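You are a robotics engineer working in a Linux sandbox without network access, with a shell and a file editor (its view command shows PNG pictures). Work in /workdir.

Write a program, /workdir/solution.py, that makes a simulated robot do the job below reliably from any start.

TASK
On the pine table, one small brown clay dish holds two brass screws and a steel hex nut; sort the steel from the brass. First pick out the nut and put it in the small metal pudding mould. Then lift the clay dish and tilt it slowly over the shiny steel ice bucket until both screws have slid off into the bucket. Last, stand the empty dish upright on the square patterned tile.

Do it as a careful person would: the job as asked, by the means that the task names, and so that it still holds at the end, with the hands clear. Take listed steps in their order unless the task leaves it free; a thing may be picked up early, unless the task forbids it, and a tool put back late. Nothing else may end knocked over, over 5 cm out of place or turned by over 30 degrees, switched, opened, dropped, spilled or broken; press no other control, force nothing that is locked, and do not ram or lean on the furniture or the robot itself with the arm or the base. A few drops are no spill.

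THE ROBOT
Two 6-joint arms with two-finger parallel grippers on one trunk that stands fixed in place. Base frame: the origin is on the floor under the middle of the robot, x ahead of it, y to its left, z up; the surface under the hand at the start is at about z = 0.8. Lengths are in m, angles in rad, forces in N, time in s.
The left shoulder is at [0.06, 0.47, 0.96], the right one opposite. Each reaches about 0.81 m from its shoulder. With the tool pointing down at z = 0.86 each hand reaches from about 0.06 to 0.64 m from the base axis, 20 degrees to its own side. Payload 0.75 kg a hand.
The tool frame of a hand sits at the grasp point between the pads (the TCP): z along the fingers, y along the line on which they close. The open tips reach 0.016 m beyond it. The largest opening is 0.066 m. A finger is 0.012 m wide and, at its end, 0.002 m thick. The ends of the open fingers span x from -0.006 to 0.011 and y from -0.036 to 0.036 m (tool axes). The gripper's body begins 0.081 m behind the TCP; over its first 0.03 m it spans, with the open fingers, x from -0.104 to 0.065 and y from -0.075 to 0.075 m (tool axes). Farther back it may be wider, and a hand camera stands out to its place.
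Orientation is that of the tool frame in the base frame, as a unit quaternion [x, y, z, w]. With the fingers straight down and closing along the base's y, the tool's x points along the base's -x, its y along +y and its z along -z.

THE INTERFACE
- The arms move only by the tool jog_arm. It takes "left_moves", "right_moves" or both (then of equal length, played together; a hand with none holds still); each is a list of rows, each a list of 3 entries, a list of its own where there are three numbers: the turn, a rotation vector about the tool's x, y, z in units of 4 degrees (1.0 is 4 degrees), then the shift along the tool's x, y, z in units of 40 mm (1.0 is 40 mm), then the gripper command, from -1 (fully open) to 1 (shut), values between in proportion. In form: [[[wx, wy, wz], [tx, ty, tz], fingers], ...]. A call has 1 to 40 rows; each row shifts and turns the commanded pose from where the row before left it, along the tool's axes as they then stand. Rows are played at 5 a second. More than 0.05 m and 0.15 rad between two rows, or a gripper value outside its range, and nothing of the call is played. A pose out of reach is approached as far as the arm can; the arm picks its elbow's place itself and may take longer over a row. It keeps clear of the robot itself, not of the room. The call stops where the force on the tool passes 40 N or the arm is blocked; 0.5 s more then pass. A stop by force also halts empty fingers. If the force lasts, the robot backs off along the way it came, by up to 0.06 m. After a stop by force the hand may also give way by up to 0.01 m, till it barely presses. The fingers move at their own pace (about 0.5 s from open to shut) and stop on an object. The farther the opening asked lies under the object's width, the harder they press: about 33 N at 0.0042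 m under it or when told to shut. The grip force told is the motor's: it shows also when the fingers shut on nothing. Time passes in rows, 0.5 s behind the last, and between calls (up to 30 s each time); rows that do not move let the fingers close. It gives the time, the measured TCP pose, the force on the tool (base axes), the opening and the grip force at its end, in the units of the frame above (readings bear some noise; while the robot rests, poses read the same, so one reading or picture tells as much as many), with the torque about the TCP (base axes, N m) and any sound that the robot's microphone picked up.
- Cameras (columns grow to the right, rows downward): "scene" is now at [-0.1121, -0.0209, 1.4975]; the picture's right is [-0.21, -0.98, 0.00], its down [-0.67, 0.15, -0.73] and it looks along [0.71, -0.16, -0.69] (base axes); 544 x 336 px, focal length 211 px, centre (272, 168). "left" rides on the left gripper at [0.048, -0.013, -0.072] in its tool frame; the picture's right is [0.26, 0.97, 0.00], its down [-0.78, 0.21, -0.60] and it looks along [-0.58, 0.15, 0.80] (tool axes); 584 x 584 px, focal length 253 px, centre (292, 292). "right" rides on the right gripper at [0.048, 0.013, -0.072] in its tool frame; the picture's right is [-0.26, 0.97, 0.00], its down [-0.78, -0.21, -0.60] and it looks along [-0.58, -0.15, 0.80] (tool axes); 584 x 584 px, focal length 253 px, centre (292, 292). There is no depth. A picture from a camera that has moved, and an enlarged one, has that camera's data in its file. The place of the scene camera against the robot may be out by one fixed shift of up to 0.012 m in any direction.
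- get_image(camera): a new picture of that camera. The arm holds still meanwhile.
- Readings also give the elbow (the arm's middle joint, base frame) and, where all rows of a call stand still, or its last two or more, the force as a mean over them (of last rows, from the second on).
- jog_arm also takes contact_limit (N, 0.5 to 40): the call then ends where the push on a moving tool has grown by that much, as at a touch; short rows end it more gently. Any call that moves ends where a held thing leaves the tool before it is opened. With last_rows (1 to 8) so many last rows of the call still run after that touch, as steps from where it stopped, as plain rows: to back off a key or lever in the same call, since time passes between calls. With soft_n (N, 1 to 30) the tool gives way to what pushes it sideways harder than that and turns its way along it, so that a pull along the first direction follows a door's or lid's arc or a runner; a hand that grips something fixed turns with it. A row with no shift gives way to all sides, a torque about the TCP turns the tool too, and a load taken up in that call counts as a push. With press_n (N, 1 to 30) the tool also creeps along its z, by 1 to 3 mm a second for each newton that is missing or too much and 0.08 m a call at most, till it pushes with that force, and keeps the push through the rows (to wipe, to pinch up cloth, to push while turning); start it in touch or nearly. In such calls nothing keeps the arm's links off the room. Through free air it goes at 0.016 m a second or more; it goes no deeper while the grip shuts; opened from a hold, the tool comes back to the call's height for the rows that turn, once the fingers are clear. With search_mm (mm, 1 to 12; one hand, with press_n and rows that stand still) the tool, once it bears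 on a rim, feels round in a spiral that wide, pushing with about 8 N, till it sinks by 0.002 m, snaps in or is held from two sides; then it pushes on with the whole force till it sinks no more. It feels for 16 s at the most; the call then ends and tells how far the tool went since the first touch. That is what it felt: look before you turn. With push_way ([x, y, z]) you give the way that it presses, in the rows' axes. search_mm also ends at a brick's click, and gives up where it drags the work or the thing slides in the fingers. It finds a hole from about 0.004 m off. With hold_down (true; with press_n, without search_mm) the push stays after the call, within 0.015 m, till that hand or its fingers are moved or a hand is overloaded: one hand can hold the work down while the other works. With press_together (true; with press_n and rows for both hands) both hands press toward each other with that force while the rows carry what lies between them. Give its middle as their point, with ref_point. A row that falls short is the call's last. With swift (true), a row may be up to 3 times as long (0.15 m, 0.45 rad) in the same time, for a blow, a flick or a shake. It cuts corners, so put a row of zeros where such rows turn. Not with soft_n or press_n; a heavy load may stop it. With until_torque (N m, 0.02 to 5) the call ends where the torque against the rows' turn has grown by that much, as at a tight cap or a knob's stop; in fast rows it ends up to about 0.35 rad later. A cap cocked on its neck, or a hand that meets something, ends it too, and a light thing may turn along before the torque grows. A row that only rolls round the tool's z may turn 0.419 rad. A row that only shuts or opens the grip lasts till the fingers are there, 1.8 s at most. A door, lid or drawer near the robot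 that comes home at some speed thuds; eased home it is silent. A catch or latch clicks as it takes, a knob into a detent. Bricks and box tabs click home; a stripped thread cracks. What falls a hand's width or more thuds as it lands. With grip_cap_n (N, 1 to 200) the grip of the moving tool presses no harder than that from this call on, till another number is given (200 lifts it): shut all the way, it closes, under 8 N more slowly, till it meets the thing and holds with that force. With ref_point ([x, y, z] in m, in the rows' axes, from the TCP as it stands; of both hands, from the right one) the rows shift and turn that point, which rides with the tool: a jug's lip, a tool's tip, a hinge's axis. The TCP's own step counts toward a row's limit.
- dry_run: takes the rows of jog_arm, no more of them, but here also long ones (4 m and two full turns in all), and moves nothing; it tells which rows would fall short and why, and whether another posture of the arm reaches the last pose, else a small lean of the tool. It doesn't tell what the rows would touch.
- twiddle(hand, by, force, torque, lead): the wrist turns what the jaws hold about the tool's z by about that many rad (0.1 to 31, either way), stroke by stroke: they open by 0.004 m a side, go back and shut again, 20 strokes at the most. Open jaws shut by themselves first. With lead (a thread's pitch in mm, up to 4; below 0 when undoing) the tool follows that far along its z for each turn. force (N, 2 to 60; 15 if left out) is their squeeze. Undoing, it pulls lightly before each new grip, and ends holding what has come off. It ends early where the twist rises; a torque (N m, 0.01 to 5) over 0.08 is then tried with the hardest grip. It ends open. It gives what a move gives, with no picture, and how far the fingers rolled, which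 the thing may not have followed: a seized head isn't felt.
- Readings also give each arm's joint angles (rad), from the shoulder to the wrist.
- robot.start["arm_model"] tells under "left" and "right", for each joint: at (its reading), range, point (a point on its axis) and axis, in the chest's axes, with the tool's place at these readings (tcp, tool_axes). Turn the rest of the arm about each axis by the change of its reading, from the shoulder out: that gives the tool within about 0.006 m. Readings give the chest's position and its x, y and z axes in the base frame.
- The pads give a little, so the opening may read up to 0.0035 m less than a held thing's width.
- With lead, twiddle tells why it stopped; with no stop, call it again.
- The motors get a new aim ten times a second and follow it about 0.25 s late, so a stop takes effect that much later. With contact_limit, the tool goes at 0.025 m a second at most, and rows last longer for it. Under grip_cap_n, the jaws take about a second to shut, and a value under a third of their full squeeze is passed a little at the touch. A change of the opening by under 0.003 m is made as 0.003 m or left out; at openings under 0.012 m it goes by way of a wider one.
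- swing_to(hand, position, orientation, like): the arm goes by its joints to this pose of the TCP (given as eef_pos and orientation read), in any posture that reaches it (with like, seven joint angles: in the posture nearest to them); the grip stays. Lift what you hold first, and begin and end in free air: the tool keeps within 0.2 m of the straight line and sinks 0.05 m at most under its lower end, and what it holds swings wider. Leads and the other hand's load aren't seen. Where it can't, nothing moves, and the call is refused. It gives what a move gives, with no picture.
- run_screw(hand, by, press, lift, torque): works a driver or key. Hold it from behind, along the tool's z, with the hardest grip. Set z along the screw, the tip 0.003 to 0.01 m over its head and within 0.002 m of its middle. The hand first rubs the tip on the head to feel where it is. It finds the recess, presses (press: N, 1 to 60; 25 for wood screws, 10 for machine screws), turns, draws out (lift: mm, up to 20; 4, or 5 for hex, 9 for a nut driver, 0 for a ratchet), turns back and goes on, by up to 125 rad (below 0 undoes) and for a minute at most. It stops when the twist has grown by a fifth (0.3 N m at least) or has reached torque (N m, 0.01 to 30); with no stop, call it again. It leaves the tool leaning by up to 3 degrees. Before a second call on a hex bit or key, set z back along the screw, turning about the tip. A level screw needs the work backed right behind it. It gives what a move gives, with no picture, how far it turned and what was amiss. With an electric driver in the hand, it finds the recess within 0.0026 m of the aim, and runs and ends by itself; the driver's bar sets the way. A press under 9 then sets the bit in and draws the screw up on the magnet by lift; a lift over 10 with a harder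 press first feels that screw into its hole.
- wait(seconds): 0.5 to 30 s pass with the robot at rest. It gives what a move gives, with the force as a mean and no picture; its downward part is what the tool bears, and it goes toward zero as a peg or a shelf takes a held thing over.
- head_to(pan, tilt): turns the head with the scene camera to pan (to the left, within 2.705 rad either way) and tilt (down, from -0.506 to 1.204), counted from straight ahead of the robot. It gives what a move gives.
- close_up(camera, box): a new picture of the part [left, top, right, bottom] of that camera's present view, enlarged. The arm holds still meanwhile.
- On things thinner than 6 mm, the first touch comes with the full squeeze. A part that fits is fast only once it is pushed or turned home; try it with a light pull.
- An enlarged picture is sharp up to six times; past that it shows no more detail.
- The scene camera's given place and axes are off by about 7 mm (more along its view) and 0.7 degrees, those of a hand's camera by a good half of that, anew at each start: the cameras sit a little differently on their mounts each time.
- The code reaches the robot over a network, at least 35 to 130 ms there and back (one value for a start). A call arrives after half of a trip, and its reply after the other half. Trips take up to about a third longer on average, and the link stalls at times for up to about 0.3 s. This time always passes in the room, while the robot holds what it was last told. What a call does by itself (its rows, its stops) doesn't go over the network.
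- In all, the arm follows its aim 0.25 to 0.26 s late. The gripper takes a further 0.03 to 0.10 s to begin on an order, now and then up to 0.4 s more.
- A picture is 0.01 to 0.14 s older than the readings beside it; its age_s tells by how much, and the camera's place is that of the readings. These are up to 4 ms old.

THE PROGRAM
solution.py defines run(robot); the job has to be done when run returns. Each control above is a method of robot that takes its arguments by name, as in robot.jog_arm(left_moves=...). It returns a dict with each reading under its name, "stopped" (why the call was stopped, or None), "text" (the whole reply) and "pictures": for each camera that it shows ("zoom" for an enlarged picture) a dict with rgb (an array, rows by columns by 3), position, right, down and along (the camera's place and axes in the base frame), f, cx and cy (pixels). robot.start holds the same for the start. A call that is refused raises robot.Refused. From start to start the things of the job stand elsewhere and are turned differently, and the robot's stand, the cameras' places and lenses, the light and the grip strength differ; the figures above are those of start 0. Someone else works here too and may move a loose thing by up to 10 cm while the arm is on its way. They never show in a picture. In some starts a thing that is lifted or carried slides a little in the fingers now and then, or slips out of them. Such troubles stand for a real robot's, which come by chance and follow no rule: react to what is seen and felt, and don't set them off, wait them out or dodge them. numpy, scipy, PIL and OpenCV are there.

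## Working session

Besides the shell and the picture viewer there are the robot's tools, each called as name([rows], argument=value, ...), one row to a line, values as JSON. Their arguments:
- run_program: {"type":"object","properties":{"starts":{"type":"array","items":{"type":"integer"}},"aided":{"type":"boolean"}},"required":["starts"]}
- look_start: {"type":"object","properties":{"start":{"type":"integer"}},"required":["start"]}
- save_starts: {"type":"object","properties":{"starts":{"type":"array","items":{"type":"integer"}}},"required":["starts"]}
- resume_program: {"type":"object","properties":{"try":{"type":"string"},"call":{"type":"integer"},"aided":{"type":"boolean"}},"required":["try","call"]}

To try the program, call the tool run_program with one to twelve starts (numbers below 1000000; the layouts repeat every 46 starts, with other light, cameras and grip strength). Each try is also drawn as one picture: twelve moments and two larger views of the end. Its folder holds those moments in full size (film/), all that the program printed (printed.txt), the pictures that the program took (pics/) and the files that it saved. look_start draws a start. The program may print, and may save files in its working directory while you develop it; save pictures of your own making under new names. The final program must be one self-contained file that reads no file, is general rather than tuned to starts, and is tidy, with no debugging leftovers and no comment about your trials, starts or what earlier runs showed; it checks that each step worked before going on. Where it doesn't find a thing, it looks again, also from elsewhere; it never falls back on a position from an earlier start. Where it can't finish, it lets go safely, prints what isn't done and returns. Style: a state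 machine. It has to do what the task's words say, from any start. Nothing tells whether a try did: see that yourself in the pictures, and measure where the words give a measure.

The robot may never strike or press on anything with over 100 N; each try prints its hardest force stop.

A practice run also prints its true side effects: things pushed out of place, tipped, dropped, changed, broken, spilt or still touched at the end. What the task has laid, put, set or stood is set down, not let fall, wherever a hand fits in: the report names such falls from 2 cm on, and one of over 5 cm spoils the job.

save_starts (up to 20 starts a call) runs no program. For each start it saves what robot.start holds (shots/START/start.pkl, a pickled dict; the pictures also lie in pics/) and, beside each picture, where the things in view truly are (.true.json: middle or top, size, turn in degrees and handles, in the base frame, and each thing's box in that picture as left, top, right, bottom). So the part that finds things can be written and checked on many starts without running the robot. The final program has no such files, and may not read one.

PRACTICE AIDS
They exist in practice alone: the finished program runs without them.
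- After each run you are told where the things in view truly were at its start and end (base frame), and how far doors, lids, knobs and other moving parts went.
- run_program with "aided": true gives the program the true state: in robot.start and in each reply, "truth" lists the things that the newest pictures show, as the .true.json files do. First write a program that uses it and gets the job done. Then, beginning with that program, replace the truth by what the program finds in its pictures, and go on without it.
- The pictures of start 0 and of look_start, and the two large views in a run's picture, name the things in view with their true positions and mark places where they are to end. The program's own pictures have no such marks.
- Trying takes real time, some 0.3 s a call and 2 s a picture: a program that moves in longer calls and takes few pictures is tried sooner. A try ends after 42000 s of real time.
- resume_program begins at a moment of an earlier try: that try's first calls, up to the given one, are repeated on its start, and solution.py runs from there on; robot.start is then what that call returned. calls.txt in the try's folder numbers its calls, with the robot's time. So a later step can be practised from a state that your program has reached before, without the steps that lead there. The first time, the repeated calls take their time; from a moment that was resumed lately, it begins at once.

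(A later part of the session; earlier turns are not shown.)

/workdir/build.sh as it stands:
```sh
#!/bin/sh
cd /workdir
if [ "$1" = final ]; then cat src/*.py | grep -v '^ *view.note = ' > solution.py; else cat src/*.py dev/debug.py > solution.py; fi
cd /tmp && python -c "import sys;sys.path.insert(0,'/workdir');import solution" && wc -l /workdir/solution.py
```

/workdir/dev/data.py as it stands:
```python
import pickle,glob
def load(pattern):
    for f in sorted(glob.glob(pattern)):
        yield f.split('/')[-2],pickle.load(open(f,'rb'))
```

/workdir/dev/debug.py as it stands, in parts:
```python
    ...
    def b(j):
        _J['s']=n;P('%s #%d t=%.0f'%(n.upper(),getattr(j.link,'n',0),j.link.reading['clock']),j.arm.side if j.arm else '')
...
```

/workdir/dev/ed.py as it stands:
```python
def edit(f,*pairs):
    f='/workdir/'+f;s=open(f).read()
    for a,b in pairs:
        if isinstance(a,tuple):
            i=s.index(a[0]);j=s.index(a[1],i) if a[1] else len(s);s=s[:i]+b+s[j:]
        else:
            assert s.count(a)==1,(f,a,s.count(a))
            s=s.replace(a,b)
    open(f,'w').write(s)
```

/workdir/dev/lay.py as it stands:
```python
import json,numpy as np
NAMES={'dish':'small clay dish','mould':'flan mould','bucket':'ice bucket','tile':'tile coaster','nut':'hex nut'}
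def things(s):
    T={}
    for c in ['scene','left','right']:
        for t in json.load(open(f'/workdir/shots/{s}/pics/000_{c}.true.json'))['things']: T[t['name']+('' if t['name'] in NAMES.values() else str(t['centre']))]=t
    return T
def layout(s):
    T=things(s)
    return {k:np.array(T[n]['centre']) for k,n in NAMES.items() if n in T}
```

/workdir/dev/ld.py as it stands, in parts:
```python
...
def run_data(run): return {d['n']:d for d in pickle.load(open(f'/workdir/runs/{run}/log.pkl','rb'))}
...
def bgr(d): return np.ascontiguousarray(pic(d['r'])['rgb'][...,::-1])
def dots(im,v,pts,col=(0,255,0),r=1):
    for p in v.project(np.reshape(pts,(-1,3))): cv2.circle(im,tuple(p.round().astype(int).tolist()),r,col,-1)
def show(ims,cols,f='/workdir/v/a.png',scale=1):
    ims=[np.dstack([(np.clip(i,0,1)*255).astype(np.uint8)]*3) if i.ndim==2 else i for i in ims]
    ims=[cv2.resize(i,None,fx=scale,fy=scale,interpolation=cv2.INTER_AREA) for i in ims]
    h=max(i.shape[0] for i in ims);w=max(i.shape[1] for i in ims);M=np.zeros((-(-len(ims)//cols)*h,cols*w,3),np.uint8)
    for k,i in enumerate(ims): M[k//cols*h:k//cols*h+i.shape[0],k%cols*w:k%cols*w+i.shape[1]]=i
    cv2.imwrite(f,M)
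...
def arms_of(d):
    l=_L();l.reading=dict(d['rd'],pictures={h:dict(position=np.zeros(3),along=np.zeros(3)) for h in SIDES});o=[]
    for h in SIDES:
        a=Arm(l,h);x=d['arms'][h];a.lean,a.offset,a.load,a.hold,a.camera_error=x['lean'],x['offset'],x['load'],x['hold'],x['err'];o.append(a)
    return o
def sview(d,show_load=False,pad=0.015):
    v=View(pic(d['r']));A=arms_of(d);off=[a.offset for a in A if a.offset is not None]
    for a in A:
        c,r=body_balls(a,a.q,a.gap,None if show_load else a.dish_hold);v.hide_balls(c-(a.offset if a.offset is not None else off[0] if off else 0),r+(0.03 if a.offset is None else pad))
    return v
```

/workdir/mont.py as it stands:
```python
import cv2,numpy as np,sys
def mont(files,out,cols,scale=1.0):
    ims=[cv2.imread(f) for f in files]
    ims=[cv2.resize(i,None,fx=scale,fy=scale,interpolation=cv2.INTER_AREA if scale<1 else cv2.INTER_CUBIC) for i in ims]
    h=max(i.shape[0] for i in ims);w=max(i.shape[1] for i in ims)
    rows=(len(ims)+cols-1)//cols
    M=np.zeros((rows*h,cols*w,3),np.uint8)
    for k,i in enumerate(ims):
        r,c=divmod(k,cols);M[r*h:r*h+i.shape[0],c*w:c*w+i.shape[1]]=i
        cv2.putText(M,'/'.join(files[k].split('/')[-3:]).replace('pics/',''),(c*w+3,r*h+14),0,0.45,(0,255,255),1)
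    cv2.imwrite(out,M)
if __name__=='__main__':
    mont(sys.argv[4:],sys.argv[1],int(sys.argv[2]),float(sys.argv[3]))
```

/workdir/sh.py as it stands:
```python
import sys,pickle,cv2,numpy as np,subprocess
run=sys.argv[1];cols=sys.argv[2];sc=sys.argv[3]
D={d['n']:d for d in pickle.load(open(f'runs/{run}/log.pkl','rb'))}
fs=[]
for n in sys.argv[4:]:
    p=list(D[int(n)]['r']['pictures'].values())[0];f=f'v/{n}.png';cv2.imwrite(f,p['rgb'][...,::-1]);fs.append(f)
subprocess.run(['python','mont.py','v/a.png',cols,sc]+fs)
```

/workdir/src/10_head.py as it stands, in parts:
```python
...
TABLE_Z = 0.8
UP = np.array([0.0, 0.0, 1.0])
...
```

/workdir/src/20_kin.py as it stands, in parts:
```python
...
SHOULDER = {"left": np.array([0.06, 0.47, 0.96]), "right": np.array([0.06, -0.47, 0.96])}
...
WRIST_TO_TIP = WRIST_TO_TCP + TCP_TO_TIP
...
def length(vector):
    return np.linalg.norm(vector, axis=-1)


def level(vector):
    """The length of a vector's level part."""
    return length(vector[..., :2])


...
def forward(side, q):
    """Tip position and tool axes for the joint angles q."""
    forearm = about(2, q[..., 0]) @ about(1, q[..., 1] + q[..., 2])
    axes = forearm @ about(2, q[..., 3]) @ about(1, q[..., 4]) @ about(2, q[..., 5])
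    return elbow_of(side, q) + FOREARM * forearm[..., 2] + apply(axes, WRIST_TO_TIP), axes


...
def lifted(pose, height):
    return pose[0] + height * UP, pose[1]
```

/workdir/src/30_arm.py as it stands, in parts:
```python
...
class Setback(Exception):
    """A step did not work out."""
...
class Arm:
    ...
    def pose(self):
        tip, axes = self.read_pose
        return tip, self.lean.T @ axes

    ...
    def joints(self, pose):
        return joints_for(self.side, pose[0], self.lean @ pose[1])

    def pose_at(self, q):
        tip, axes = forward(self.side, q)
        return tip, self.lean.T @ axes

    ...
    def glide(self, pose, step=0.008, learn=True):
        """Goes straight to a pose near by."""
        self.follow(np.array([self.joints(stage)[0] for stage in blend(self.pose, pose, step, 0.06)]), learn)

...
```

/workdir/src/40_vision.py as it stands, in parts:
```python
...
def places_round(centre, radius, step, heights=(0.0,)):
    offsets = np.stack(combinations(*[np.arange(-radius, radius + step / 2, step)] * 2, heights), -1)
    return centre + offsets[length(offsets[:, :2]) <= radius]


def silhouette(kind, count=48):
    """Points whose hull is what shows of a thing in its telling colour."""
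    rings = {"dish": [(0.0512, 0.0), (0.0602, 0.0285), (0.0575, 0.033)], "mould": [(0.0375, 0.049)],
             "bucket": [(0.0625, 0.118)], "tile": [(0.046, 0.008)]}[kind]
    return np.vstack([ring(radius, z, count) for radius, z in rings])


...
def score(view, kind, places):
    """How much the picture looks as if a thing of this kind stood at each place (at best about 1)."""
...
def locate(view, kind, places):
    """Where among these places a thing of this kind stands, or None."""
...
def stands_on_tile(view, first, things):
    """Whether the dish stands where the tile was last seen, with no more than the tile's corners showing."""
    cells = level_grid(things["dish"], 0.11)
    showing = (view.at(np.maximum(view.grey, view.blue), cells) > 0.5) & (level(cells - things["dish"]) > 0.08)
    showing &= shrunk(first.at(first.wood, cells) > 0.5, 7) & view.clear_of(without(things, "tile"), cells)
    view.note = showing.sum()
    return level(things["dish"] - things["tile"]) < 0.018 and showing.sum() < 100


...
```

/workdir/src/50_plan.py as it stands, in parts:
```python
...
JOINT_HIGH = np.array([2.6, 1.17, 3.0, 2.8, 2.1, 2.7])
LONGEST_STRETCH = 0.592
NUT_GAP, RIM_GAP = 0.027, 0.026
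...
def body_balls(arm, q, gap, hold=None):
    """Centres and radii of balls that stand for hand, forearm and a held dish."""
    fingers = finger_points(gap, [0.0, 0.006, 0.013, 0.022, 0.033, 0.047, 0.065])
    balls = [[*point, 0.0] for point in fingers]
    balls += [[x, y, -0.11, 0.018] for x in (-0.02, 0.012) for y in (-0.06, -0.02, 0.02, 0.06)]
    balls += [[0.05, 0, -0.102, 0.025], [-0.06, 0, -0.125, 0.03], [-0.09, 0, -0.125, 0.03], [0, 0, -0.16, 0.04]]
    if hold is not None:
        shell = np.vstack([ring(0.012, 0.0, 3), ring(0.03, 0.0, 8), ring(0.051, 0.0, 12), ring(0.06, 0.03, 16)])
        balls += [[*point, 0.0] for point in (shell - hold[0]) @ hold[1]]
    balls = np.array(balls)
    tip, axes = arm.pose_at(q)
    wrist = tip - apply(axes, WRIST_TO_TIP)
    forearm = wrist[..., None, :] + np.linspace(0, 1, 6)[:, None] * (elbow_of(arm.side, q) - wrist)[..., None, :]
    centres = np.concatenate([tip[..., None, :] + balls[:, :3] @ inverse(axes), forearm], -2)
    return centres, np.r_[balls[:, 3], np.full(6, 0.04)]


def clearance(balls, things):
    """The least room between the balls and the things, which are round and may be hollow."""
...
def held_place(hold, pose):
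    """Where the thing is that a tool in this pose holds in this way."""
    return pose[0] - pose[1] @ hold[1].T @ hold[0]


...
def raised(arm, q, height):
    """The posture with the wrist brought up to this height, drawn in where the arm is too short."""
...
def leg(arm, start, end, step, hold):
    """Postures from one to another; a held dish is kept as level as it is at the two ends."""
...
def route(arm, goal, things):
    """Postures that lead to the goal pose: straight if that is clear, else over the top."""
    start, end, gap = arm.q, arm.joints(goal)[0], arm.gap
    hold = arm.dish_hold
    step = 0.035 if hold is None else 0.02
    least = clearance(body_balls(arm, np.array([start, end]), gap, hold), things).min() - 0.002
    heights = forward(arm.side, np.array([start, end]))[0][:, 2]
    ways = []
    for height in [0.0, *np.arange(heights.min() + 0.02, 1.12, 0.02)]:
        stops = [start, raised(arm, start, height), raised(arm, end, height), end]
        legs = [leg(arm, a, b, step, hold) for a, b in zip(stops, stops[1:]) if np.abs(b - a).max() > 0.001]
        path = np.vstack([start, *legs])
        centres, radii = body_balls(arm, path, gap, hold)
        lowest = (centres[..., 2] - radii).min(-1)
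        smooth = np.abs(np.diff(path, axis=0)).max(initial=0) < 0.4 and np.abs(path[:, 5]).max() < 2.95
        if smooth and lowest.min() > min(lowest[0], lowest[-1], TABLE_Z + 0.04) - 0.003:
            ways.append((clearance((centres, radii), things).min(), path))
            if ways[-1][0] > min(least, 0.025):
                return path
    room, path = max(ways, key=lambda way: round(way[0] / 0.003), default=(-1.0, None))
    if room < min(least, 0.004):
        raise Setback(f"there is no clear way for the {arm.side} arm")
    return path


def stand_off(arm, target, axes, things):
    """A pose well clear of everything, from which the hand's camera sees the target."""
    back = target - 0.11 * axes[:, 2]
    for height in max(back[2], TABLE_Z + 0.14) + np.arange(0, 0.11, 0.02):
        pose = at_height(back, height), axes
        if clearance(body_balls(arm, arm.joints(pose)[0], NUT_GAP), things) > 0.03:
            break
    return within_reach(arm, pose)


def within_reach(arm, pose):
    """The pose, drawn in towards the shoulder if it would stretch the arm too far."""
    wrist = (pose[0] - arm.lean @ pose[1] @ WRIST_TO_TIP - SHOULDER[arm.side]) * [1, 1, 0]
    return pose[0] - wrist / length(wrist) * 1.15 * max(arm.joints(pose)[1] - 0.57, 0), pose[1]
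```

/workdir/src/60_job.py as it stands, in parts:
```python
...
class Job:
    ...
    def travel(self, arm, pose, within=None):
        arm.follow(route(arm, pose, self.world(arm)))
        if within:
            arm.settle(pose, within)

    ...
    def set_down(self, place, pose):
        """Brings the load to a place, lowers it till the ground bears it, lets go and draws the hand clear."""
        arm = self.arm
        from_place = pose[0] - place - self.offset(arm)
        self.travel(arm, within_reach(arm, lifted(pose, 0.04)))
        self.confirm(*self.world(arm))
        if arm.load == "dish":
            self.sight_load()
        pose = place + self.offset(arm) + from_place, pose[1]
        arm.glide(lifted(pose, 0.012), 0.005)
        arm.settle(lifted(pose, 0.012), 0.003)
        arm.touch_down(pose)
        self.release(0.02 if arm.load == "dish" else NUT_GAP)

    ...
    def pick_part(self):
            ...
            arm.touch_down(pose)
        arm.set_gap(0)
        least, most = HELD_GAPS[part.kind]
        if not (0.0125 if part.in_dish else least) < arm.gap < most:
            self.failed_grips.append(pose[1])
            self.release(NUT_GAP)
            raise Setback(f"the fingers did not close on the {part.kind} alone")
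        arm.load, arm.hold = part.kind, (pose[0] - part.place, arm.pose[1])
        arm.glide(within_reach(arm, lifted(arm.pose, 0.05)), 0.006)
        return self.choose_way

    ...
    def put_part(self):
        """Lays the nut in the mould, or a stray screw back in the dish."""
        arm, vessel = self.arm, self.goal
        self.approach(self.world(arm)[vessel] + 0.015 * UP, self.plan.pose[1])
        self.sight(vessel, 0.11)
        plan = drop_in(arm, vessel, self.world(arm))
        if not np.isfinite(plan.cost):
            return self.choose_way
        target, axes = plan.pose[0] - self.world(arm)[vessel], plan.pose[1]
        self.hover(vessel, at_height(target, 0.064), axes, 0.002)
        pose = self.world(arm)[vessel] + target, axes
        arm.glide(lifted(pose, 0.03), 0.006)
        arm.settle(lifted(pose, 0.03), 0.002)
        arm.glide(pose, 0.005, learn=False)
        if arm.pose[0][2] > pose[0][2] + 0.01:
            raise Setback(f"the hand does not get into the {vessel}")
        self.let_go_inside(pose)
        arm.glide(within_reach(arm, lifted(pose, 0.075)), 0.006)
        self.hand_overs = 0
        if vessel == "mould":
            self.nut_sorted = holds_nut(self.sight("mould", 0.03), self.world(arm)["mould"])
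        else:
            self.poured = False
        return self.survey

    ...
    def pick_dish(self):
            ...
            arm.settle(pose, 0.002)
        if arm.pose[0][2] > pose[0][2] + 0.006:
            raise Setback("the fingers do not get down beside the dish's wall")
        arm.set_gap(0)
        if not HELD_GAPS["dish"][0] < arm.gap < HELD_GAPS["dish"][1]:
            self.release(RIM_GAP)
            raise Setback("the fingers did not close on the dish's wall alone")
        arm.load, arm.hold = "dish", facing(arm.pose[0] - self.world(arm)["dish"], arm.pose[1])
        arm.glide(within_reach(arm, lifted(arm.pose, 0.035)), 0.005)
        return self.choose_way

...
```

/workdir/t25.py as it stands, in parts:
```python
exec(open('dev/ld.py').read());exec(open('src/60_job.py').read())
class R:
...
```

```bash
cd /workdir && grep -n "PICK_DISH #183" -A22 runs/028_start243/log.txt | cut -c1-230; cat > t46.py <<'E'
exec(open('dev/ld.py').read())
import glob,re
ims=[];ok=0;tot=0
for f in sorted(glob.glob('runs/028_*')+glob.glob('runs/026_*')):
    run=f.split('/')[1];D=run_data(run);L=open(f+'/log.txt').read()
    for m in re.finditer(r'load#(\d+) off (\[.*?\]) was (\[.*?\])',L):
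        d=D[int(m[1])];a=[a for a in arms_of(d) if a.load][0];v=sview(d,True)
        c=held_place(a.hold,a.pose)-a.offset;pl=places_round(c,0.035,0.004);v.note=None;r=locate(v,'dish',pl)
        tot+=1;ok+=r is not None
        if d['state']=='stand_dish':
            print(run,m[1],a.side,'%.2f'%score(v,'dish',pl).max(),v.note and round(v.note[1],2),None if r is None else ((r-c)*1e3).round())
            im=bgr(d).copy();im[v.seen<0.5]=im[v.seen<0.5]//2+np.array([90,0,0],np.uint8);dots(im,v,c+silhouette('dish',16));ims.append(im)
print(ok,tot);show(ims[:12],4,scale=0.6)
E
python t46.py
```

```text
112:PICK_DISH #183 t=214 left
113-  gap#184 0.026 -> 0.0258 0.1 tip [0.3   0.469 1.151]
114-  look#188 bucket [ 17.7 -10.3]
115-    resemblance bucket 0.90 6462
116-    resemblance bucket nan 1771
117-  sight#190 dish off [ 3.9 17.7  6.7] lean [1.6 0.6] [0.99 0.99 0.99 1.  ]
118-  sight#192 dish off [ 5.1 18.1  3.7] lean [1.6 0.4] [1. 1. 1. 1.]
119-  sight#195 dish off [ 5.4 17.5  3.2] lean [1.7 0.4] [1. 1. 1. 1.]
120-  glide#196 miss [-1.6  0.7 -0.6] F [-10.3, 10.0, 4.4]
121-  gap#197 0.000 -> 0.0042 26.1 tip [0.432 0.227 0.814]
122-CHOOSE_WAY #198 t=238 left
123-  hold#199 poured True [48.5  0.  13.6] up in tool [ 0.3   0.25 -0.92] gap 0.0042 N(0.453,0.013,0.808 t0) M(0.448,0.004,0.824 t0) D(0.463,0.192,0.840 t2) B(0.610,0.153,0.859 t0) T(0.459,-0.197,0.804 t0)
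124-  plan hand_over left cost 19.7 tilt 23 stretch 0.587
125-HAND_OVER #199 t=238 left
126-  look#201 mould [-16.7 -10.9]
127-    resemblance mould -0.02 1137
128-    resemblance mould -0.08 1049
129-  !! SETBACK in hand_over : the mould is not where it was
130-RECOVER #201 t=245 left
131-SURVEY #202 t=247 left
132-  seen {'dish': [0.466, 0.177], 'mould': [0.427, -0.016], 'bucket': [0.603, 0.142], 'tile': [0.454, -0.202]} 
133-  true M(0.432,-0.007,0.824 t0) D(0.609,0.398,0.960 t1) B(0.610,0.153,0.859 t0) T(0.459,-0.197,0.804 t0)
134-CHOOSE_WAY #207 t=253 left
026_start168 166 right 0.11 None None
026_start184 90 right 0.01 None None
026_start197 272 right 1.00 0.85 [-10.  -8.  -0.]
026_start199 160 right 0.90 1.0 [-4. 10. -0.]
026_start207 228 right 0.97 1.0 [-4.  8. -0.]
026_start211 236 right 0.96 0.99 [ 2. -3.  0.]
026_start220 187 right 0.13 None None
026_start220 229 right 0.93 1.0 [ 7.  6. -0.]
028_start186 184 right 0.94 1.0 [ 18. -12.   0.]
028_start193 170 right 0.00 None None
028_start197 185 right 0.64 0.0 None
028_start232 209 right 0.74 1.0 [ 14. -13.  -0.]
028_start243 256 right 0.83 1.0 [3. 1. 0.]
028_start255 146 right 1.00 1.0 [ 4. -5. -0.]
028_start260 166 right 0.66 0.98 [  6. -15.   0.]
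028_start266 151 right 0.12 None None
11 41
```

View /workdir/v/a.png

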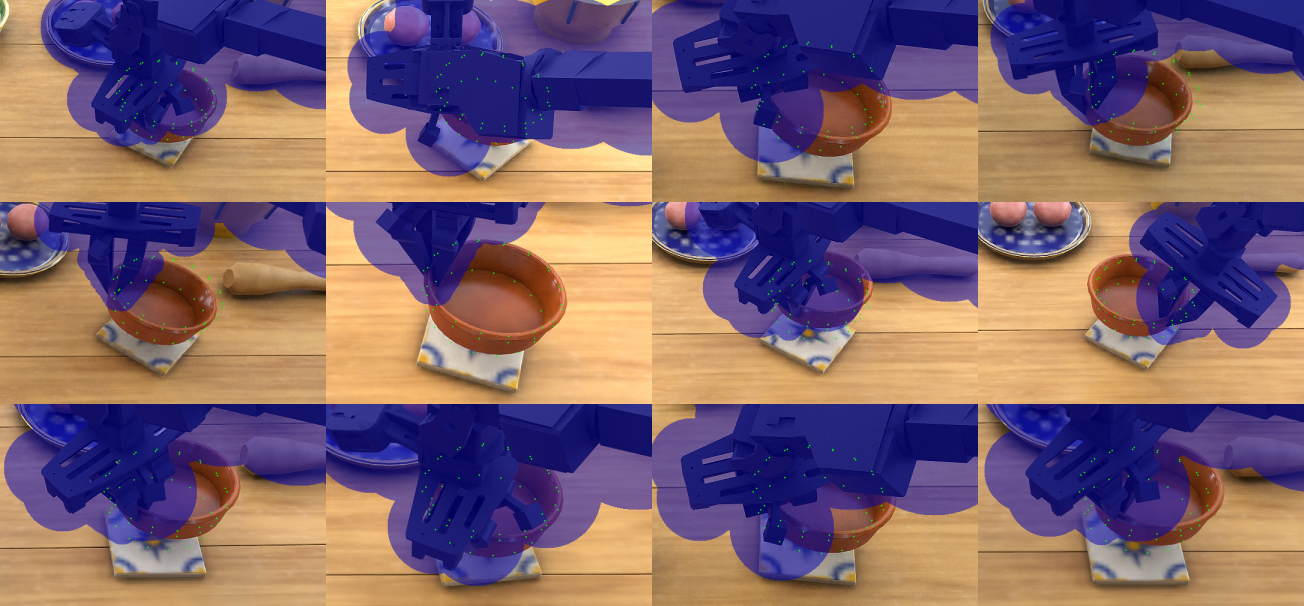

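```bash
cd /workdir && cat > t47.py <<'E'
exec(open('dev/ld.py').read())
D=run_data('028_start243')
d0,d1=D[199],D[201];a=arms_of(d0)[0];b=arms_of(d1)[0]
th={k:v+a.offset for k,v in d0['things'].items() if k!='dish'};print(th)
print('end dish',held_place(b.hold,b.pose),[np.round(t['centre'],3) for t in d1['r']['truth'] if t['name']==NAMES['dish']],'offset',a.offset)
path=route(a,b.pose,th)
c=clearance(body_balls(a,path,a.gap,a.hold),th)
for q,x in zip(path,c): print(held_place(a.hold,a.pose_at(q)),'%.3f'%x)
E
python t47.py; python sh.py 028_start243 2 1 201 199
```

```text
{'mould': array([0.449, 0.012, 0.803]), 'bucket': array([0.609, 0.158, 0.803]), 'tile': array([ 0.459, -0.184,  0.803])}
end dish [ 0.54  -0.005  0.839] [array([ 0.537, -0.011,  0.849])] offset [0.005 0.018 0.003]
[0.469 0.197 0.83 ] 0.007
[0.47  0.196 0.84 ] 0.006
[0.47  0.195 0.854] 0.005
[0.471 0.195 0.871] 0.004
[0.471 0.195 0.889] 0.004
[0.47  0.195 0.906] 0.015
[0.47  0.196 0.921] 0.016
[0.469 0.197 0.93 ] 0.019
[0.474 0.187 0.931] 0.013
[0.48  0.175 0.933] 0.011
[0.487 0.16  0.934] 0.012
[0.494 0.142 0.935] 0.013
[0.502 0.124 0.936] 0.014
[0.508 0.105 0.937] 0.015
[0.514 0.086 0.937] 0.015
[0.518 0.068 0.936] 0.015
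[0.521 0.051 0.936] 0.016
[0.522 0.037 0.935] 0.024
[0.523 0.025 0.934] 0.033
[0.523 0.015 0.933] 0.040
[0.523 0.008 0.932] 0.045
[0.526 0.006 0.922] 0.045
[0.529 0.003 0.906] 0.040
[ 0.532 -0.001  0.888] 0.036
[ 0.535 -0.004  0.869] 0.018
[ 0.538 -0.006  0.854] 0.003
[ 0.539 -0.007  0.843] 0.004
```

View /workdir/v/a.png

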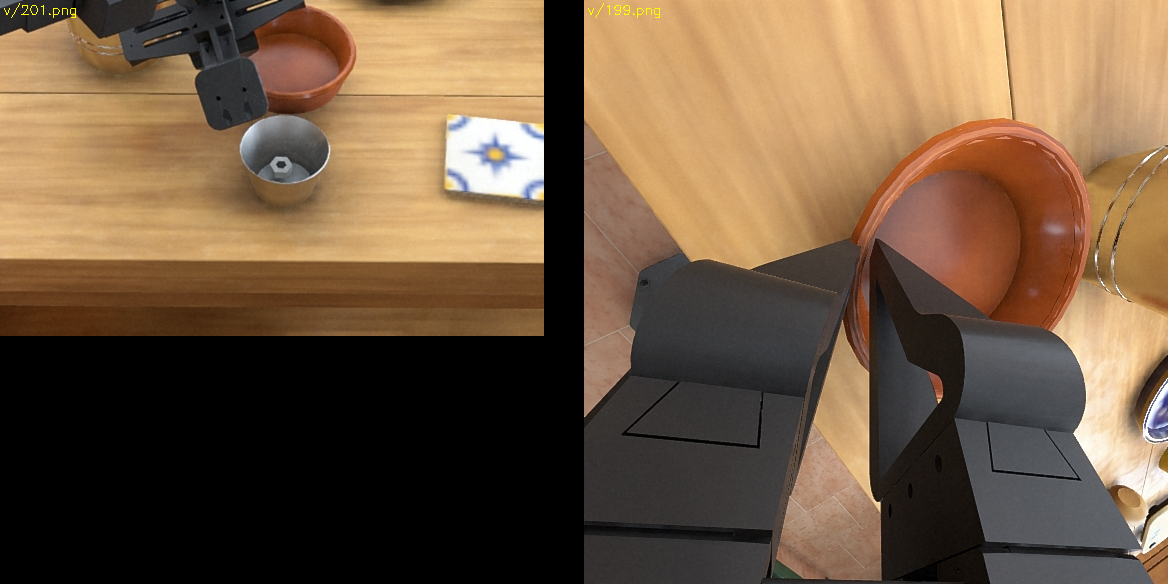

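```bash
cd /workdir && cat > e.py <<'E'
exec(open('dev/ed.py').read())
edit('src/50_plan.py',
(('def within_reach',None),'''def within_reach(arm, pose, longest=EASY_STRETCH):
    """The pose, drawn in towards the shoulder if it would stretch the arm too far."""
    wrist = (pose[0] - arm.lean @ pose[1] @ WRIST_TO_TIP - SHOULDER[arm.side]) * [1, 1, 0]
    return pose[0] - wrist / length(wrist) * 1.15 * max(arm.joints(pose)[1] - longest, 0), pose[1]


def withdrawn(arm, pose, shift):
    """The pose, shifted, and drawn in as far as keeps a long arm from stretching any further."""
    return within_reach(arm, (pose[0] + shift, pose[1]), np.clip(arm.joints(pose)[1], EASY_STRETCH, LONGEST_STRETCH))
'''),
('LONGEST_STRETCH = 0.592','EASY_STRETCH, LONGEST_STRETCH = 0.57, 0.592  # from the shoulder to the wrist'),
(('    heights = forward(arm.side, np.array([start, end]))[0][:, 2]','def stand_off'),'''    ends = forward(arm.side, np.array([start, end]))[0]
    ways = []
    for height in [0.0, *np.arange(ends[:, 2].min() + 0.02, 1.12, 0.02)]:
        stops = [start, raised(arm, start, height), raised(arm, end, height), end]
        legs = [leg(arm, a, b, step, hold) for a, b in zip(stops, stops[1:]) if np.abs(b - a).max() > 0.001]
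        path = np.vstack([start, *legs])
        centres, radii = body_balls(arm, path, gap, hold)
        lowest = (centres[..., 2] - radii).min(-1)
        smooth = np.abs(np.diff(path, axis=0)).max(initial=0) < 0.4 and np.abs(path[:, 5]).max() < 2.95
        if smooth and lowest.min() > min(lowest[0], lowest[-1], TABLE_Z + 0.04) - 0.003:
            room = clearance((centres, radii), things)
            wanted = np.minimum(least + 0.4 * level(forward(arm.side, path)[0][:, None] - ends).min(1), 0.025)
            if (room > wanted).all():
                return path
            if room.min() >= min(least, 0.004):
                ways.append((round((room - wanted).min() / 0.003), path))
    if not ways:
        raise Setback(f"there is no clear way for the {arm.side} arm")
    return max(ways, key=lambda way: way[0])[1]


'''))
edit('src/60_job.py',
('self.travel(arm, within_reach(arm, lifted(pose, 0.04)))','self.travel(arm, withdrawn(arm, pose, 0.04 * UP))'),
('''        tip, axes = arm.pose
        arm.glide(within_reach(arm, (tip + 0.03 * UP - 0.025 * axes[:, 2], axes)), 0.006)
''','''        arm.glide(withdrawn(arm, arm.pose, 0.03 * UP - 0.025 * arm.pose[1][:, 2]), 0.006)
'''),
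('within_reach(arm, lifted(arm.pose, 0.05))','withdrawn(arm, arm.pose, 0.05 * UP)'),
('within_reach(arm, lifted(pose, 0.075))','withdrawn(arm, pose, 0.075 * UP)'),
('within_reach(arm, lifted(arm.pose, 0.035))','withdrawn(arm, arm.pose, 0.035 * UP)'))
edit('src/40_vision.py',('< 0.018 and showing','< 0.015 and showing'))
E
python e.py; grep -n "within_reach" src/*.py; ./build.sh; cat > t48.py <<'E'
exec(open('dev/ld.py').read())
import glob
new=route
old_src='''
def old(arm, goal, things):
    start, end, gap = arm.q, arm.joints(goal)[0], arm.gap
    hold = arm.dish_hold
    step = 0.035 if hold is None else 0.02
    least = clearance(body_balls(arm, np.array([start, end]), gap, hold), things).min() - 0.002
    heights = forward(arm.side, np.array([start, end]))[0][:, 2]
    ways = []
    for height in [0.0, *np.arange(heights.min() + 0.02, 1.12, 0.02)]:
        stops = [start, raised(arm, start, height), raised(arm, end, height), end]
        legs = [leg(arm, a, b, step, hold) for a, b in zip(stops, stops[1:]) if np.abs(b - a).max() > 0.001]
        path = np.vstack([start, *legs])
        centres, radii = body_balls(arm, path, gap, hold)
        lowest = (centres[..., 2] - radii).min(-1)
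        smooth = np.abs(np.diff(path, axis=0)).max(initial=0) < 0.4 and np.abs(path[:, 5]).max() < 2.95
        if smooth and lowest.min() > min(lowest[0], lowest[-1], TABLE_Z + 0.04) - 0.003:
            ways.append((clearance((centres, radii), things).min(), path))
            if ways[-1][0] > min(least, 0.025):
                return path
    room, path = max(ways, key=lambda way: round(way[0] / 0.003), default=(-1.0, None))
    if room < min(least, 0.004):
        raise Setback("x")
    return path
''';exec(old_src)
tot=0
for f in sorted(glob.glob('runs/02[468]_*')):
    run=f.split('/')[1];D=run_data(run);ns=sorted(D)
    for n0,n1 in zip(ns,ns[1:]):
        for i in (0,1):
            a,b=arms_of(D[n0])[i],arms_of(D[n1])[i]
            if a.offset is None or a.load!=b.load or length(a.pose[0]-b.pose[0])<0.03: continue
            th={k:v+a.offset for k,v in D[n1]['things'].items() if k!=a.load};r=[]
            for fn in (old,new):
                try: r.append(forward(a.side,fn(a,b.pose,th))[0][:,2].max())
                except Setback: r.append(-1)
            tot+=1
            if abs(r[0]-r[1])>0.015 or min(r)<0: print(run[4:],n0,n1,D[n1]['state'],a.load,np.round(r,3),a.pose[0][2].round(2),b.pose[0][2].round(2))
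print(tot)
E
python t48.py
```

```text
src/50_plan.py:332:    return within_reach(arm, pose)
src/50_plan.py:335:def within_reach(arm, pose, longest=EASY_STRETCH):
src/50_plan.py:343:    return within_reach(arm, (pose[0] + shift, pose[1]), np.clip(arm.joints(pose)[1], EASY_STRETCH, LONGEST_STRETCH))
1824 /workdir/solution.py
start107 71 74 pour_screws dish [0.953 0.972] 0.83 0.95
start119 164 166 hand_over dish [0.956 0.976] 0.96 0.86
start132 73 75 pour_screws dish [1.036 1.056] 0.96 1.04
start136 157 161 pour_screws dish [1.019 1.039] 1.02 0.96
start137 111 113 pour_screws dish [0.953 0.972] 0.83 0.95
start137 113 115 pour_screws dish [1.033 1.052] 0.95 1.03
start98 72 74 pour_screws dish [0.953 0.973] 0.83 0.95
start197 112 114 pour_screws dish [1.021 1.037] 0.96 1.02
start197 216 218 hand_over dish [0.848 0.922] 0.84 0.85
start199 146 149 pick_dish None [0.849 0.866] 0.85 0.85
start211 164 167 pour_screws dish [0.957 0.977] 0.84 0.95
start211 175 177 hand_over dish [0.958 0.978] 0.95 0.86
start186 110 112 pour_screws dish [0.955 0.975] 0.83 0.95
start186 120 122 hand_over dish [0.956 0.976] 0.96 0.86
start243 199 201 hand_over dish [0.948 0.967] 0.84 0.85
start260 72 74 pour_screws dish [0.96 0.98] 0.84 0.96
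start266 81 83 pour_screws dish [0.962 0.982] 0.84 0.96
410
```

run_program(starts=[277,280,283,287,292,296,298,302,305,314,317,318], aided=true)

```text
start 277: the program ran to its end; ended at 198 s after 168 calls; force stops 0; side effects: none; picture: runs/029_start277/film.png
truly, at the start (base frame, m): flan mould middle [0.37, 0.162, 0.824], turned 179.0 degrees; small clay dish middle [0.576, 0.01, 0.817], turned 90.0 degrees; ice bucket middle [0.604, 0.222, 0.859], turned -2.0 degrees; tile coaster middle [0.517, -0.137, 0.804], turned 55.0 degrees
truly, at the end (base frame, m): hex nut middle [0.359, 0.162, 0.808], turned 139.0 degrees; flan mould middle [0.37, 0.162, 0.824], turned 179.0 degrees; small clay dish middle [0.522, -0.139, 0.825], turned 79.0 degrees; ice bucket middle [0.604, 0.222, 0.859], turned -2.0 degrees; brass screw middle [0.618, 0.231, 0.808], turned 161.0 degrees; brass screw middle [0.615, 0.2, 0.808], turned -160.0 degrees; tile coaster middle [0.517, -0.137, 0.804], turned 55.0 degrees
truly, parts that move: olive pitter lever turns from 0 (shut) to 80 (open) degrees: -0 at the start, -0 to -0 on the way, -0 at the end; burger press lever turns from 0 (shut) to 80 (open) degrees: -0 at the start, -0 to -0 on the way, -0 at the end; almond cracker lever turns from 0 (shut) to 80 (open) degrees: -0 at the start, -0 to -0 on the way, -0 at the end

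start 280: the program ran to its end; ended at 138 s after 125 calls; force stops 0; side effects: none; picture: runs/029_start280/film.png
truly, at the start (base frame, m): flan mould middle [0.351, 0.313, 0.824], turned 2.0 degrees; small clay dish middle [0.52, 0.172, 0.817], turned 90.0 degrees; ice bucket middle [0.556, 0.354, 0.859], turned -99.0 degrees; brass screw middle [0.512, 0.195, 0.81], turned 89.0 degrees; tile coaster middle [0.43, 0.021, 0.804], turned 62.0 degrees
truly, at the end (base frame, m): hex nut middle [0.357, 0.313, 0.808], turned 71.0 degrees; flan mould middle [0.351, 0.313, 0.824], turned 2.0 degrees; small clay dish middle [0.428, 0.022, 0.825], turned 80.0 degrees; ice bucket middle [0.556, 0.354, 0.859], turned -99.0 degrees; brass screw middle [0.556, 0.361, 0.813], turned 34.0 degrees; brass screw middle [0.576, 0.366, 0.808], turned 135.0 degrees; tile coaster middle [0.43, 0.021, 0.804], turned 62.0 degrees
truly, parts that move: almond cracker lever turns from 0 (shut) to 80 (open) degrees: -0 at the start, -0 to -0 on the way, -0 at the end

start 283: the program ran to its end; ended at 227 s after 197 calls; force stops 0; side effects: none; picture: runs/029_start283/film.png
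truly, at the start (base frame, m): hex nut middle [0.531, -0.037, 0.81], turned 93.0 degrees; flan mould middle [0.342, 0.244, 0.824], turned -40.0 degrees; small clay dish middle [0.52, -0.037, 0.817], turned 90.0 degrees; ice bucket middle [0.56, 0.133, 0.859], turned 90.0 degrees; brass screw middle [0.512, -0.014, 0.81], turned 89.0 degrees; brass screw middle [0.519, -0.057, 0.81], turned 96.0 degrees; tile coaster middle [0.486, -0.309, 0.804], turned 108.0 degrees
truly, at the end (base frame, m): hex nut middle [0.341, 0.252, 0.808], turned 28.0 degrees; flan mould middle [0.342, 0.244, 0.824], turned -40.0 degrees; small clay dish middle [0.478, -0.305, 0.825], turned -64.0 degrees; ice bucket middle [0.56, 0.133, 0.859], turned 90.0 degrees; brass screw middle [0.574, 0.133, 0.807], turned -65.0 degrees; brass screw middle [0.569, 0.121, 0.808], turned -62.0 degrees; tile coaster middle [0.486, -0.309, 0.804], turned 108.0 degrees
['the dish slipped from the fingers']

start 287: the program ran to its end; ended at 188 s after 160 calls; force stops 0; side effects: none; picture: runs/029_start287/film.png
truly, at the start (base frame, m): flan mould middle [0.406, 0.221, 0.824], turned 177.0 degrees; small clay dish middle [0.52, 0.088, 0.817], turned 90.0 degrees; ice bucket middle [0.56, 0.258, 0.859], turned 90.0 degrees; tile coaster middle [0.428, -0.061, 0.804], turned -162.0 degrees
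truly, at the end (base frame, m): flan mould middle [0.406, 0.221, 0.824], turned 177.0 degrees; small clay dish middle [0.432, -0.067, 0.825], turned 70.0 degrees; ice bucket middle [0.56, 0.258, 0.859], turned 90.0 degrees; brass screw middle [0.563, 0.235, 0.807], turned 29.0 degrees; brass screw middle [0.546, 0.253, 0.808], turned -150.0 degrees; tile coaster middle [0.428, -0.061, 0.804], turned -162.0 degrees
truly, parts that move: almond cracker lever turns from 0 (shut) to 80 (open) degrees: -0 at the start, -0 to -0 on the way, -0 at the end
['the dish slipped from the fingers']

start 292: the program ran to its end; ended at 264 s after 232 calls; force stops 0; side effects: none; picture: runs/029_start292/film.png
truly, at the start (base frame, m): hex nut middle [0.531, -0.057, 0.81], turned 93.0 degrees; flan mould middle [0.392, 0.243, 0.824], turned 79.0 degrees; small clay dish middle [0.52, -0.057, 0.817], turned 90.0 degrees; ice bucket middle [0.56, 0.113, 0.859], turned 90.0 degrees; brass screw middle [0.512, -0.034, 0.81], turned 89.0 degrees; brass screw middle [0.519, -0.077, 0.81], turned 96.0 degrees; tile coaster middle [0.544, -0.234, 0.804], turned -142.0 degrees
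truly, at the end (base frame, m): hex nut middle [0.397, 0.239, 0.808], turned 66.0 degrees; flan mould middle [0.392, 0.243, 0.824], turned 79.0 degrees; small clay dish middle [0.55, -0.236, 0.825], turned -13.0 degrees; ice bucket middle [0.56, 0.113, 0.859], turned 90.0 degrees; brass screw middle [0.556, 0.101, 0.807], turned 12.0 degrees; brass screw middle [0.557, 0.128, 0.807], turned 120.0 degrees; tile coaster middle [0.544, -0.234, 0.804], turned -142.0 degrees
['the dish is not where it was']

start 296: the program ran to its end; ended at 246 s after 204 calls; force stops 0; side effects: none; picture: runs/029_start296/film.png
truly, at the start (base frame, m): hex nut middle [0.443, -0.04, 0.81], turned 93.0 degrees; flan mould middle [0.346, 0.098, 0.824], turned -43.0 degrees; small clay dish middle [0.432, -0.04, 0.817], turned 90.0 degrees; ice bucket middle [0.472, 0.13, 0.859], turned 90.0 degrees; brass screw middle [0.424, -0.017, 0.81], turned 89.0 degrees; brass screw middle [0.431, -0.06, 0.81], turned 96.0 degrees; tile coaster middle [0.427, -0.198, 0.804], turned 59.0 degrees
truly, at the end (base frame, m): hex nut middle [0.355, 0.109, 0.808], turned 114.0 degrees; flan mould middle [0.349, 0.1, 0.824], turned -45.0 degrees; small clay dish middle [0.423, -0.199, 0.825], turned -43.0 degrees; ice bucket middle [0.472, 0.13, 0.859], turned 90.0 degrees; brass screw middle [0.474, 0.142, 0.807], turned 64.0 degrees; brass screw middle [0.491, 0.114, 0.808], turned 17.0 degrees; tile coaster middle [0.427, -0.198, 0.804], turned 59.0 degrees
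['the dish is not where it was', 'the dish is not where it was']

start 298: the program ran to its end; ended at 188 s after 165 calls; force stops 0; side effects: none; picture: runs/029_start298/film.png
truly, at the start (base frame, m): flan mould middle [0.434, 0.293, 0.824], turned 4.0 degrees; small clay dish middle [0.57, 0.136, 0.817], turned 90.0 degrees; ice bucket middle [0.61, 0.306, 0.859], turned 90.0 degrees; brass screw middle [0.562, 0.159, 0.81], turned 89.0 degrees; tile coaster middle [0.54, -0.044, 0.804], turned -118.0 degrees
truly, at the end (base frame, m): hex nut middle [0.434, 0.293, 0.808], turned 86.0 degrees; flan mould middle [0.434, 0.293, 0.824], turned 4.0 degrees; small clay dish middle [0.544, -0.045, 0.825], turned 31.0 degrees; ice bucket middle [0.61, 0.306, 0.859], turned 90.0 degrees; brass screw middle [0.603, 0.32, 0.808], turned 13.0 degrees; brass screw middle [0.593, 0.291, 0.808], turned 123.0 degrees; tile coaster middle [0.54, -0.044, 0.804], turned -118.0 degrees
truly, parts that move: almond cracker lever turns from 0 (shut) to 80 (open) degrees: -0 at the start, -0 to -0 on the way, -0 at the end

start 302: the program ran to its end; ended at 194 s after 167 calls; force stops 0; side effects: none; picture: runs/029_start302/film.png
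truly, at the start (base frame, m): hex nut middle [0.581, 0.15, 0.81], turned 93.0 degrees; flan mould middle [0.39, 0.261, 0.824], turned 55.0 degrees; small clay dish middle [0.57, 0.15, 0.817], turned 90.0 degrees; ice bucket middle [0.611, 0.305, 0.859], turned 84.0 degrees; brass screw middle [0.562, 0.173, 0.81], turned 89.0 degrees; brass screw middle [0.569, 0.13, 0.81], turned 96.0 degrees; tile coaster middle [0.578, -0.027, 0.804], turned 52.0 degrees
truly, at the end (base frame, m): hex nut middle [0.39, 0.27, 0.808], turned 34.0 degrees; flan mould middle [0.39, 0.261, 0.824], turned 55.0 degrees; small clay dish middle [0.582, -0.035, 0.825], turned 42.0 degrees; ice bucket middle [0.611, 0.305, 0.859], turned 84.0 degrees; tile coaster middle [0.578, -0.027, 0.804], turned 52.0 degrees
truly, parts that move: almond cracker lever turns from 0 (shut) to 80 (open) degrees: -0 at the start, -0 to -0 on the way, -0 at the end

start 305: the program ran to its end; ended at 261 s after 215 calls; force stops 0; side effects: none; picture: runs/029_start305/film.png
truly, at the start (base frame, m): hex nut middle [0.531, -0.073, 0.81], turned 93.0 degrees; flan mould middle [0.363, 0.077, 0.824], turned -170.0 degrees; small clay dish middle [0.52, -0.074, 0.817], turned 90.0 degrees; ice bucket middle [0.56, 0.207, 0.859], turned 97.0 degrees; brass screw middle [0.512, -0.051, 0.81], turned 89.0 degrees; brass screw middle [0.519, -0.094, 0.81], turned 96.0 degrees; tile coaster middle [0.394, -0.234, 0.804], turned -114.0 degrees
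truly, at the end (base frame, m): hex nut middle [0.368, 0.087, 0.808], turned 119.0 degrees; flan mould middle [0.363, 0.077, 0.824], turned -170.0 degrees; small clay dish middle [0.391, -0.232, 0.825], turned 0.0 degrees; ice bucket middle [0.56, 0.207, 0.859], turned 97.0 degrees; brass screw middle [0.587, 0.213, 0.807], turned -72.0 degrees; brass screw middle [0.547, 0.205, 0.807], turned -16.0 degrees; tile coaster middle [0.394, -0.234, 0.804], turned -114.0 degrees
['the screw or the dish is out of reach', 'the dish is not where it was']

start 314: the program ran to its end; ended at 160 s after 129 calls; force stops 2, the hardest at 40 N; side effects: none; picture: runs/029_start314/film.png
truly, at the start (base frame, m): flan mould middle [0.349, 0.195, 0.824], turned 91.0 degrees; small clay dish middle [0.52, 0.099, 0.817], turned 90.0 degrees; ice bucket middle [0.56, 0.269, 0.859], turned 90.0 degrees; tile coaster middle [0.503, -0.056, 0.804], turned 105.0 degrees
truly, at the end (base frame, m): hex nut middle [0.347, 0.189, 0.808], turned -13.0 degrees; flan mould middle [0.349, 0.195, 0.824], turned 91.0 degrees; small clay dish middle [0.499, -0.052, 0.825], turned 60.0 degrees; ice bucket middle [0.56, 0.269, 0.859], turned 90.0 degrees; brass screw middle [0.577, 0.284, 0.807], turned 96.0 degrees; brass screw middle [0.544, 0.276, 0.807], turned 71.0 degrees; tile coaster middle [0.503, -0.056, 0.804], turned 105.0 degrees

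start 317: the program ran to its end; ended at 193 s after 168 calls; force stops 0; side effects: none; picture: runs/029_start317/film.png
truly, at the start (base frame, m): hex nut middle [0.589, 0.01, 0.81], turned 93.0 degrees; flan mould middle [0.453, 0.31, 0.824], turned 176.0 degrees; small clay dish middle [0.578, 0.01, 0.817], turned 90.0 degrees; ice bucket middle [0.618, 0.18, 0.859], turned 90.0 degrees; brass screw middle [0.57, 0.033, 0.81], turned 89.0 degrees; brass screw middle [0.577, -0.01, 0.81], turned 96.0 degrees; tile coaster middle [0.544, -0.246, 0.804], turned -121.0 degrees
truly, at the end (base frame, m): hex nut middle [0.446, 0.309, 0.808], turned 117.0 degrees; flan mould middle [0.453, 0.31, 0.824], turned 176.0 degrees; small clay dish middle [0.542, -0.249, 0.825], turned -15.0 degrees; ice bucket middle [0.618, 0.18, 0.859], turned 90.0 degrees; brass screw middle [0.605, 0.18, 0.808], turned 172.0 degrees; brass screw middle [0.608, 0.164, 0.807], turned -168.0 degrees; tile coaster middle [0.544, -0.246, 0.804], turned -121.0 degrees

start 318: the program ran to its end; ended at 177 s after 161 calls; force stops 0; side effects: none; picture: runs/029_start318/film.png
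truly, at the start (base frame, m): hex nut middle [0.581, 0.121, 0.81], turned 93.0 degrees; flan mould middle [0.41, 0.261, 0.824], turned 154.0 degrees; small clay dish middle [0.57, 0.121, 0.817], turned 90.0 degrees; ice bucket middle [0.61, 0.291, 0.859], turned 90.0 degrees; brass screw middle [0.562, 0.144, 0.81], turned 89.0 degrees; brass screw middle [0.569, 0.101, 0.81], turned 96.0 degrees; tile coaster middle [0.491, -0.09, 0.804], turned 176.0 degrees
truly, at the end (base frame, m): hex nut middle [0.41, 0.26, 0.808], turned 53.0 degrees; flan mould middle [0.41, 0.261, 0.824], turned 154.0 degrees; small clay dish middle [0.486, -0.099, 0.825], turned 5.0 degrees; ice bucket middle [0.61, 0.291, 0.859], turned 90.0 degrees; brass screw middle [0.605, 0.266, 0.808], turned -162.0 degrees; brass screw middle [0.604, 0.285, 0.807], turned -167.0 degrees; tile coaster middle [0.491, -0.09, 0.804], turned 176.0 degrees
truly, parts that move: almond cracker lever turns from 0 (shut) to 80 (open) degrees: -0 at the start, -0 to -0 on the way, -0 at the end
```

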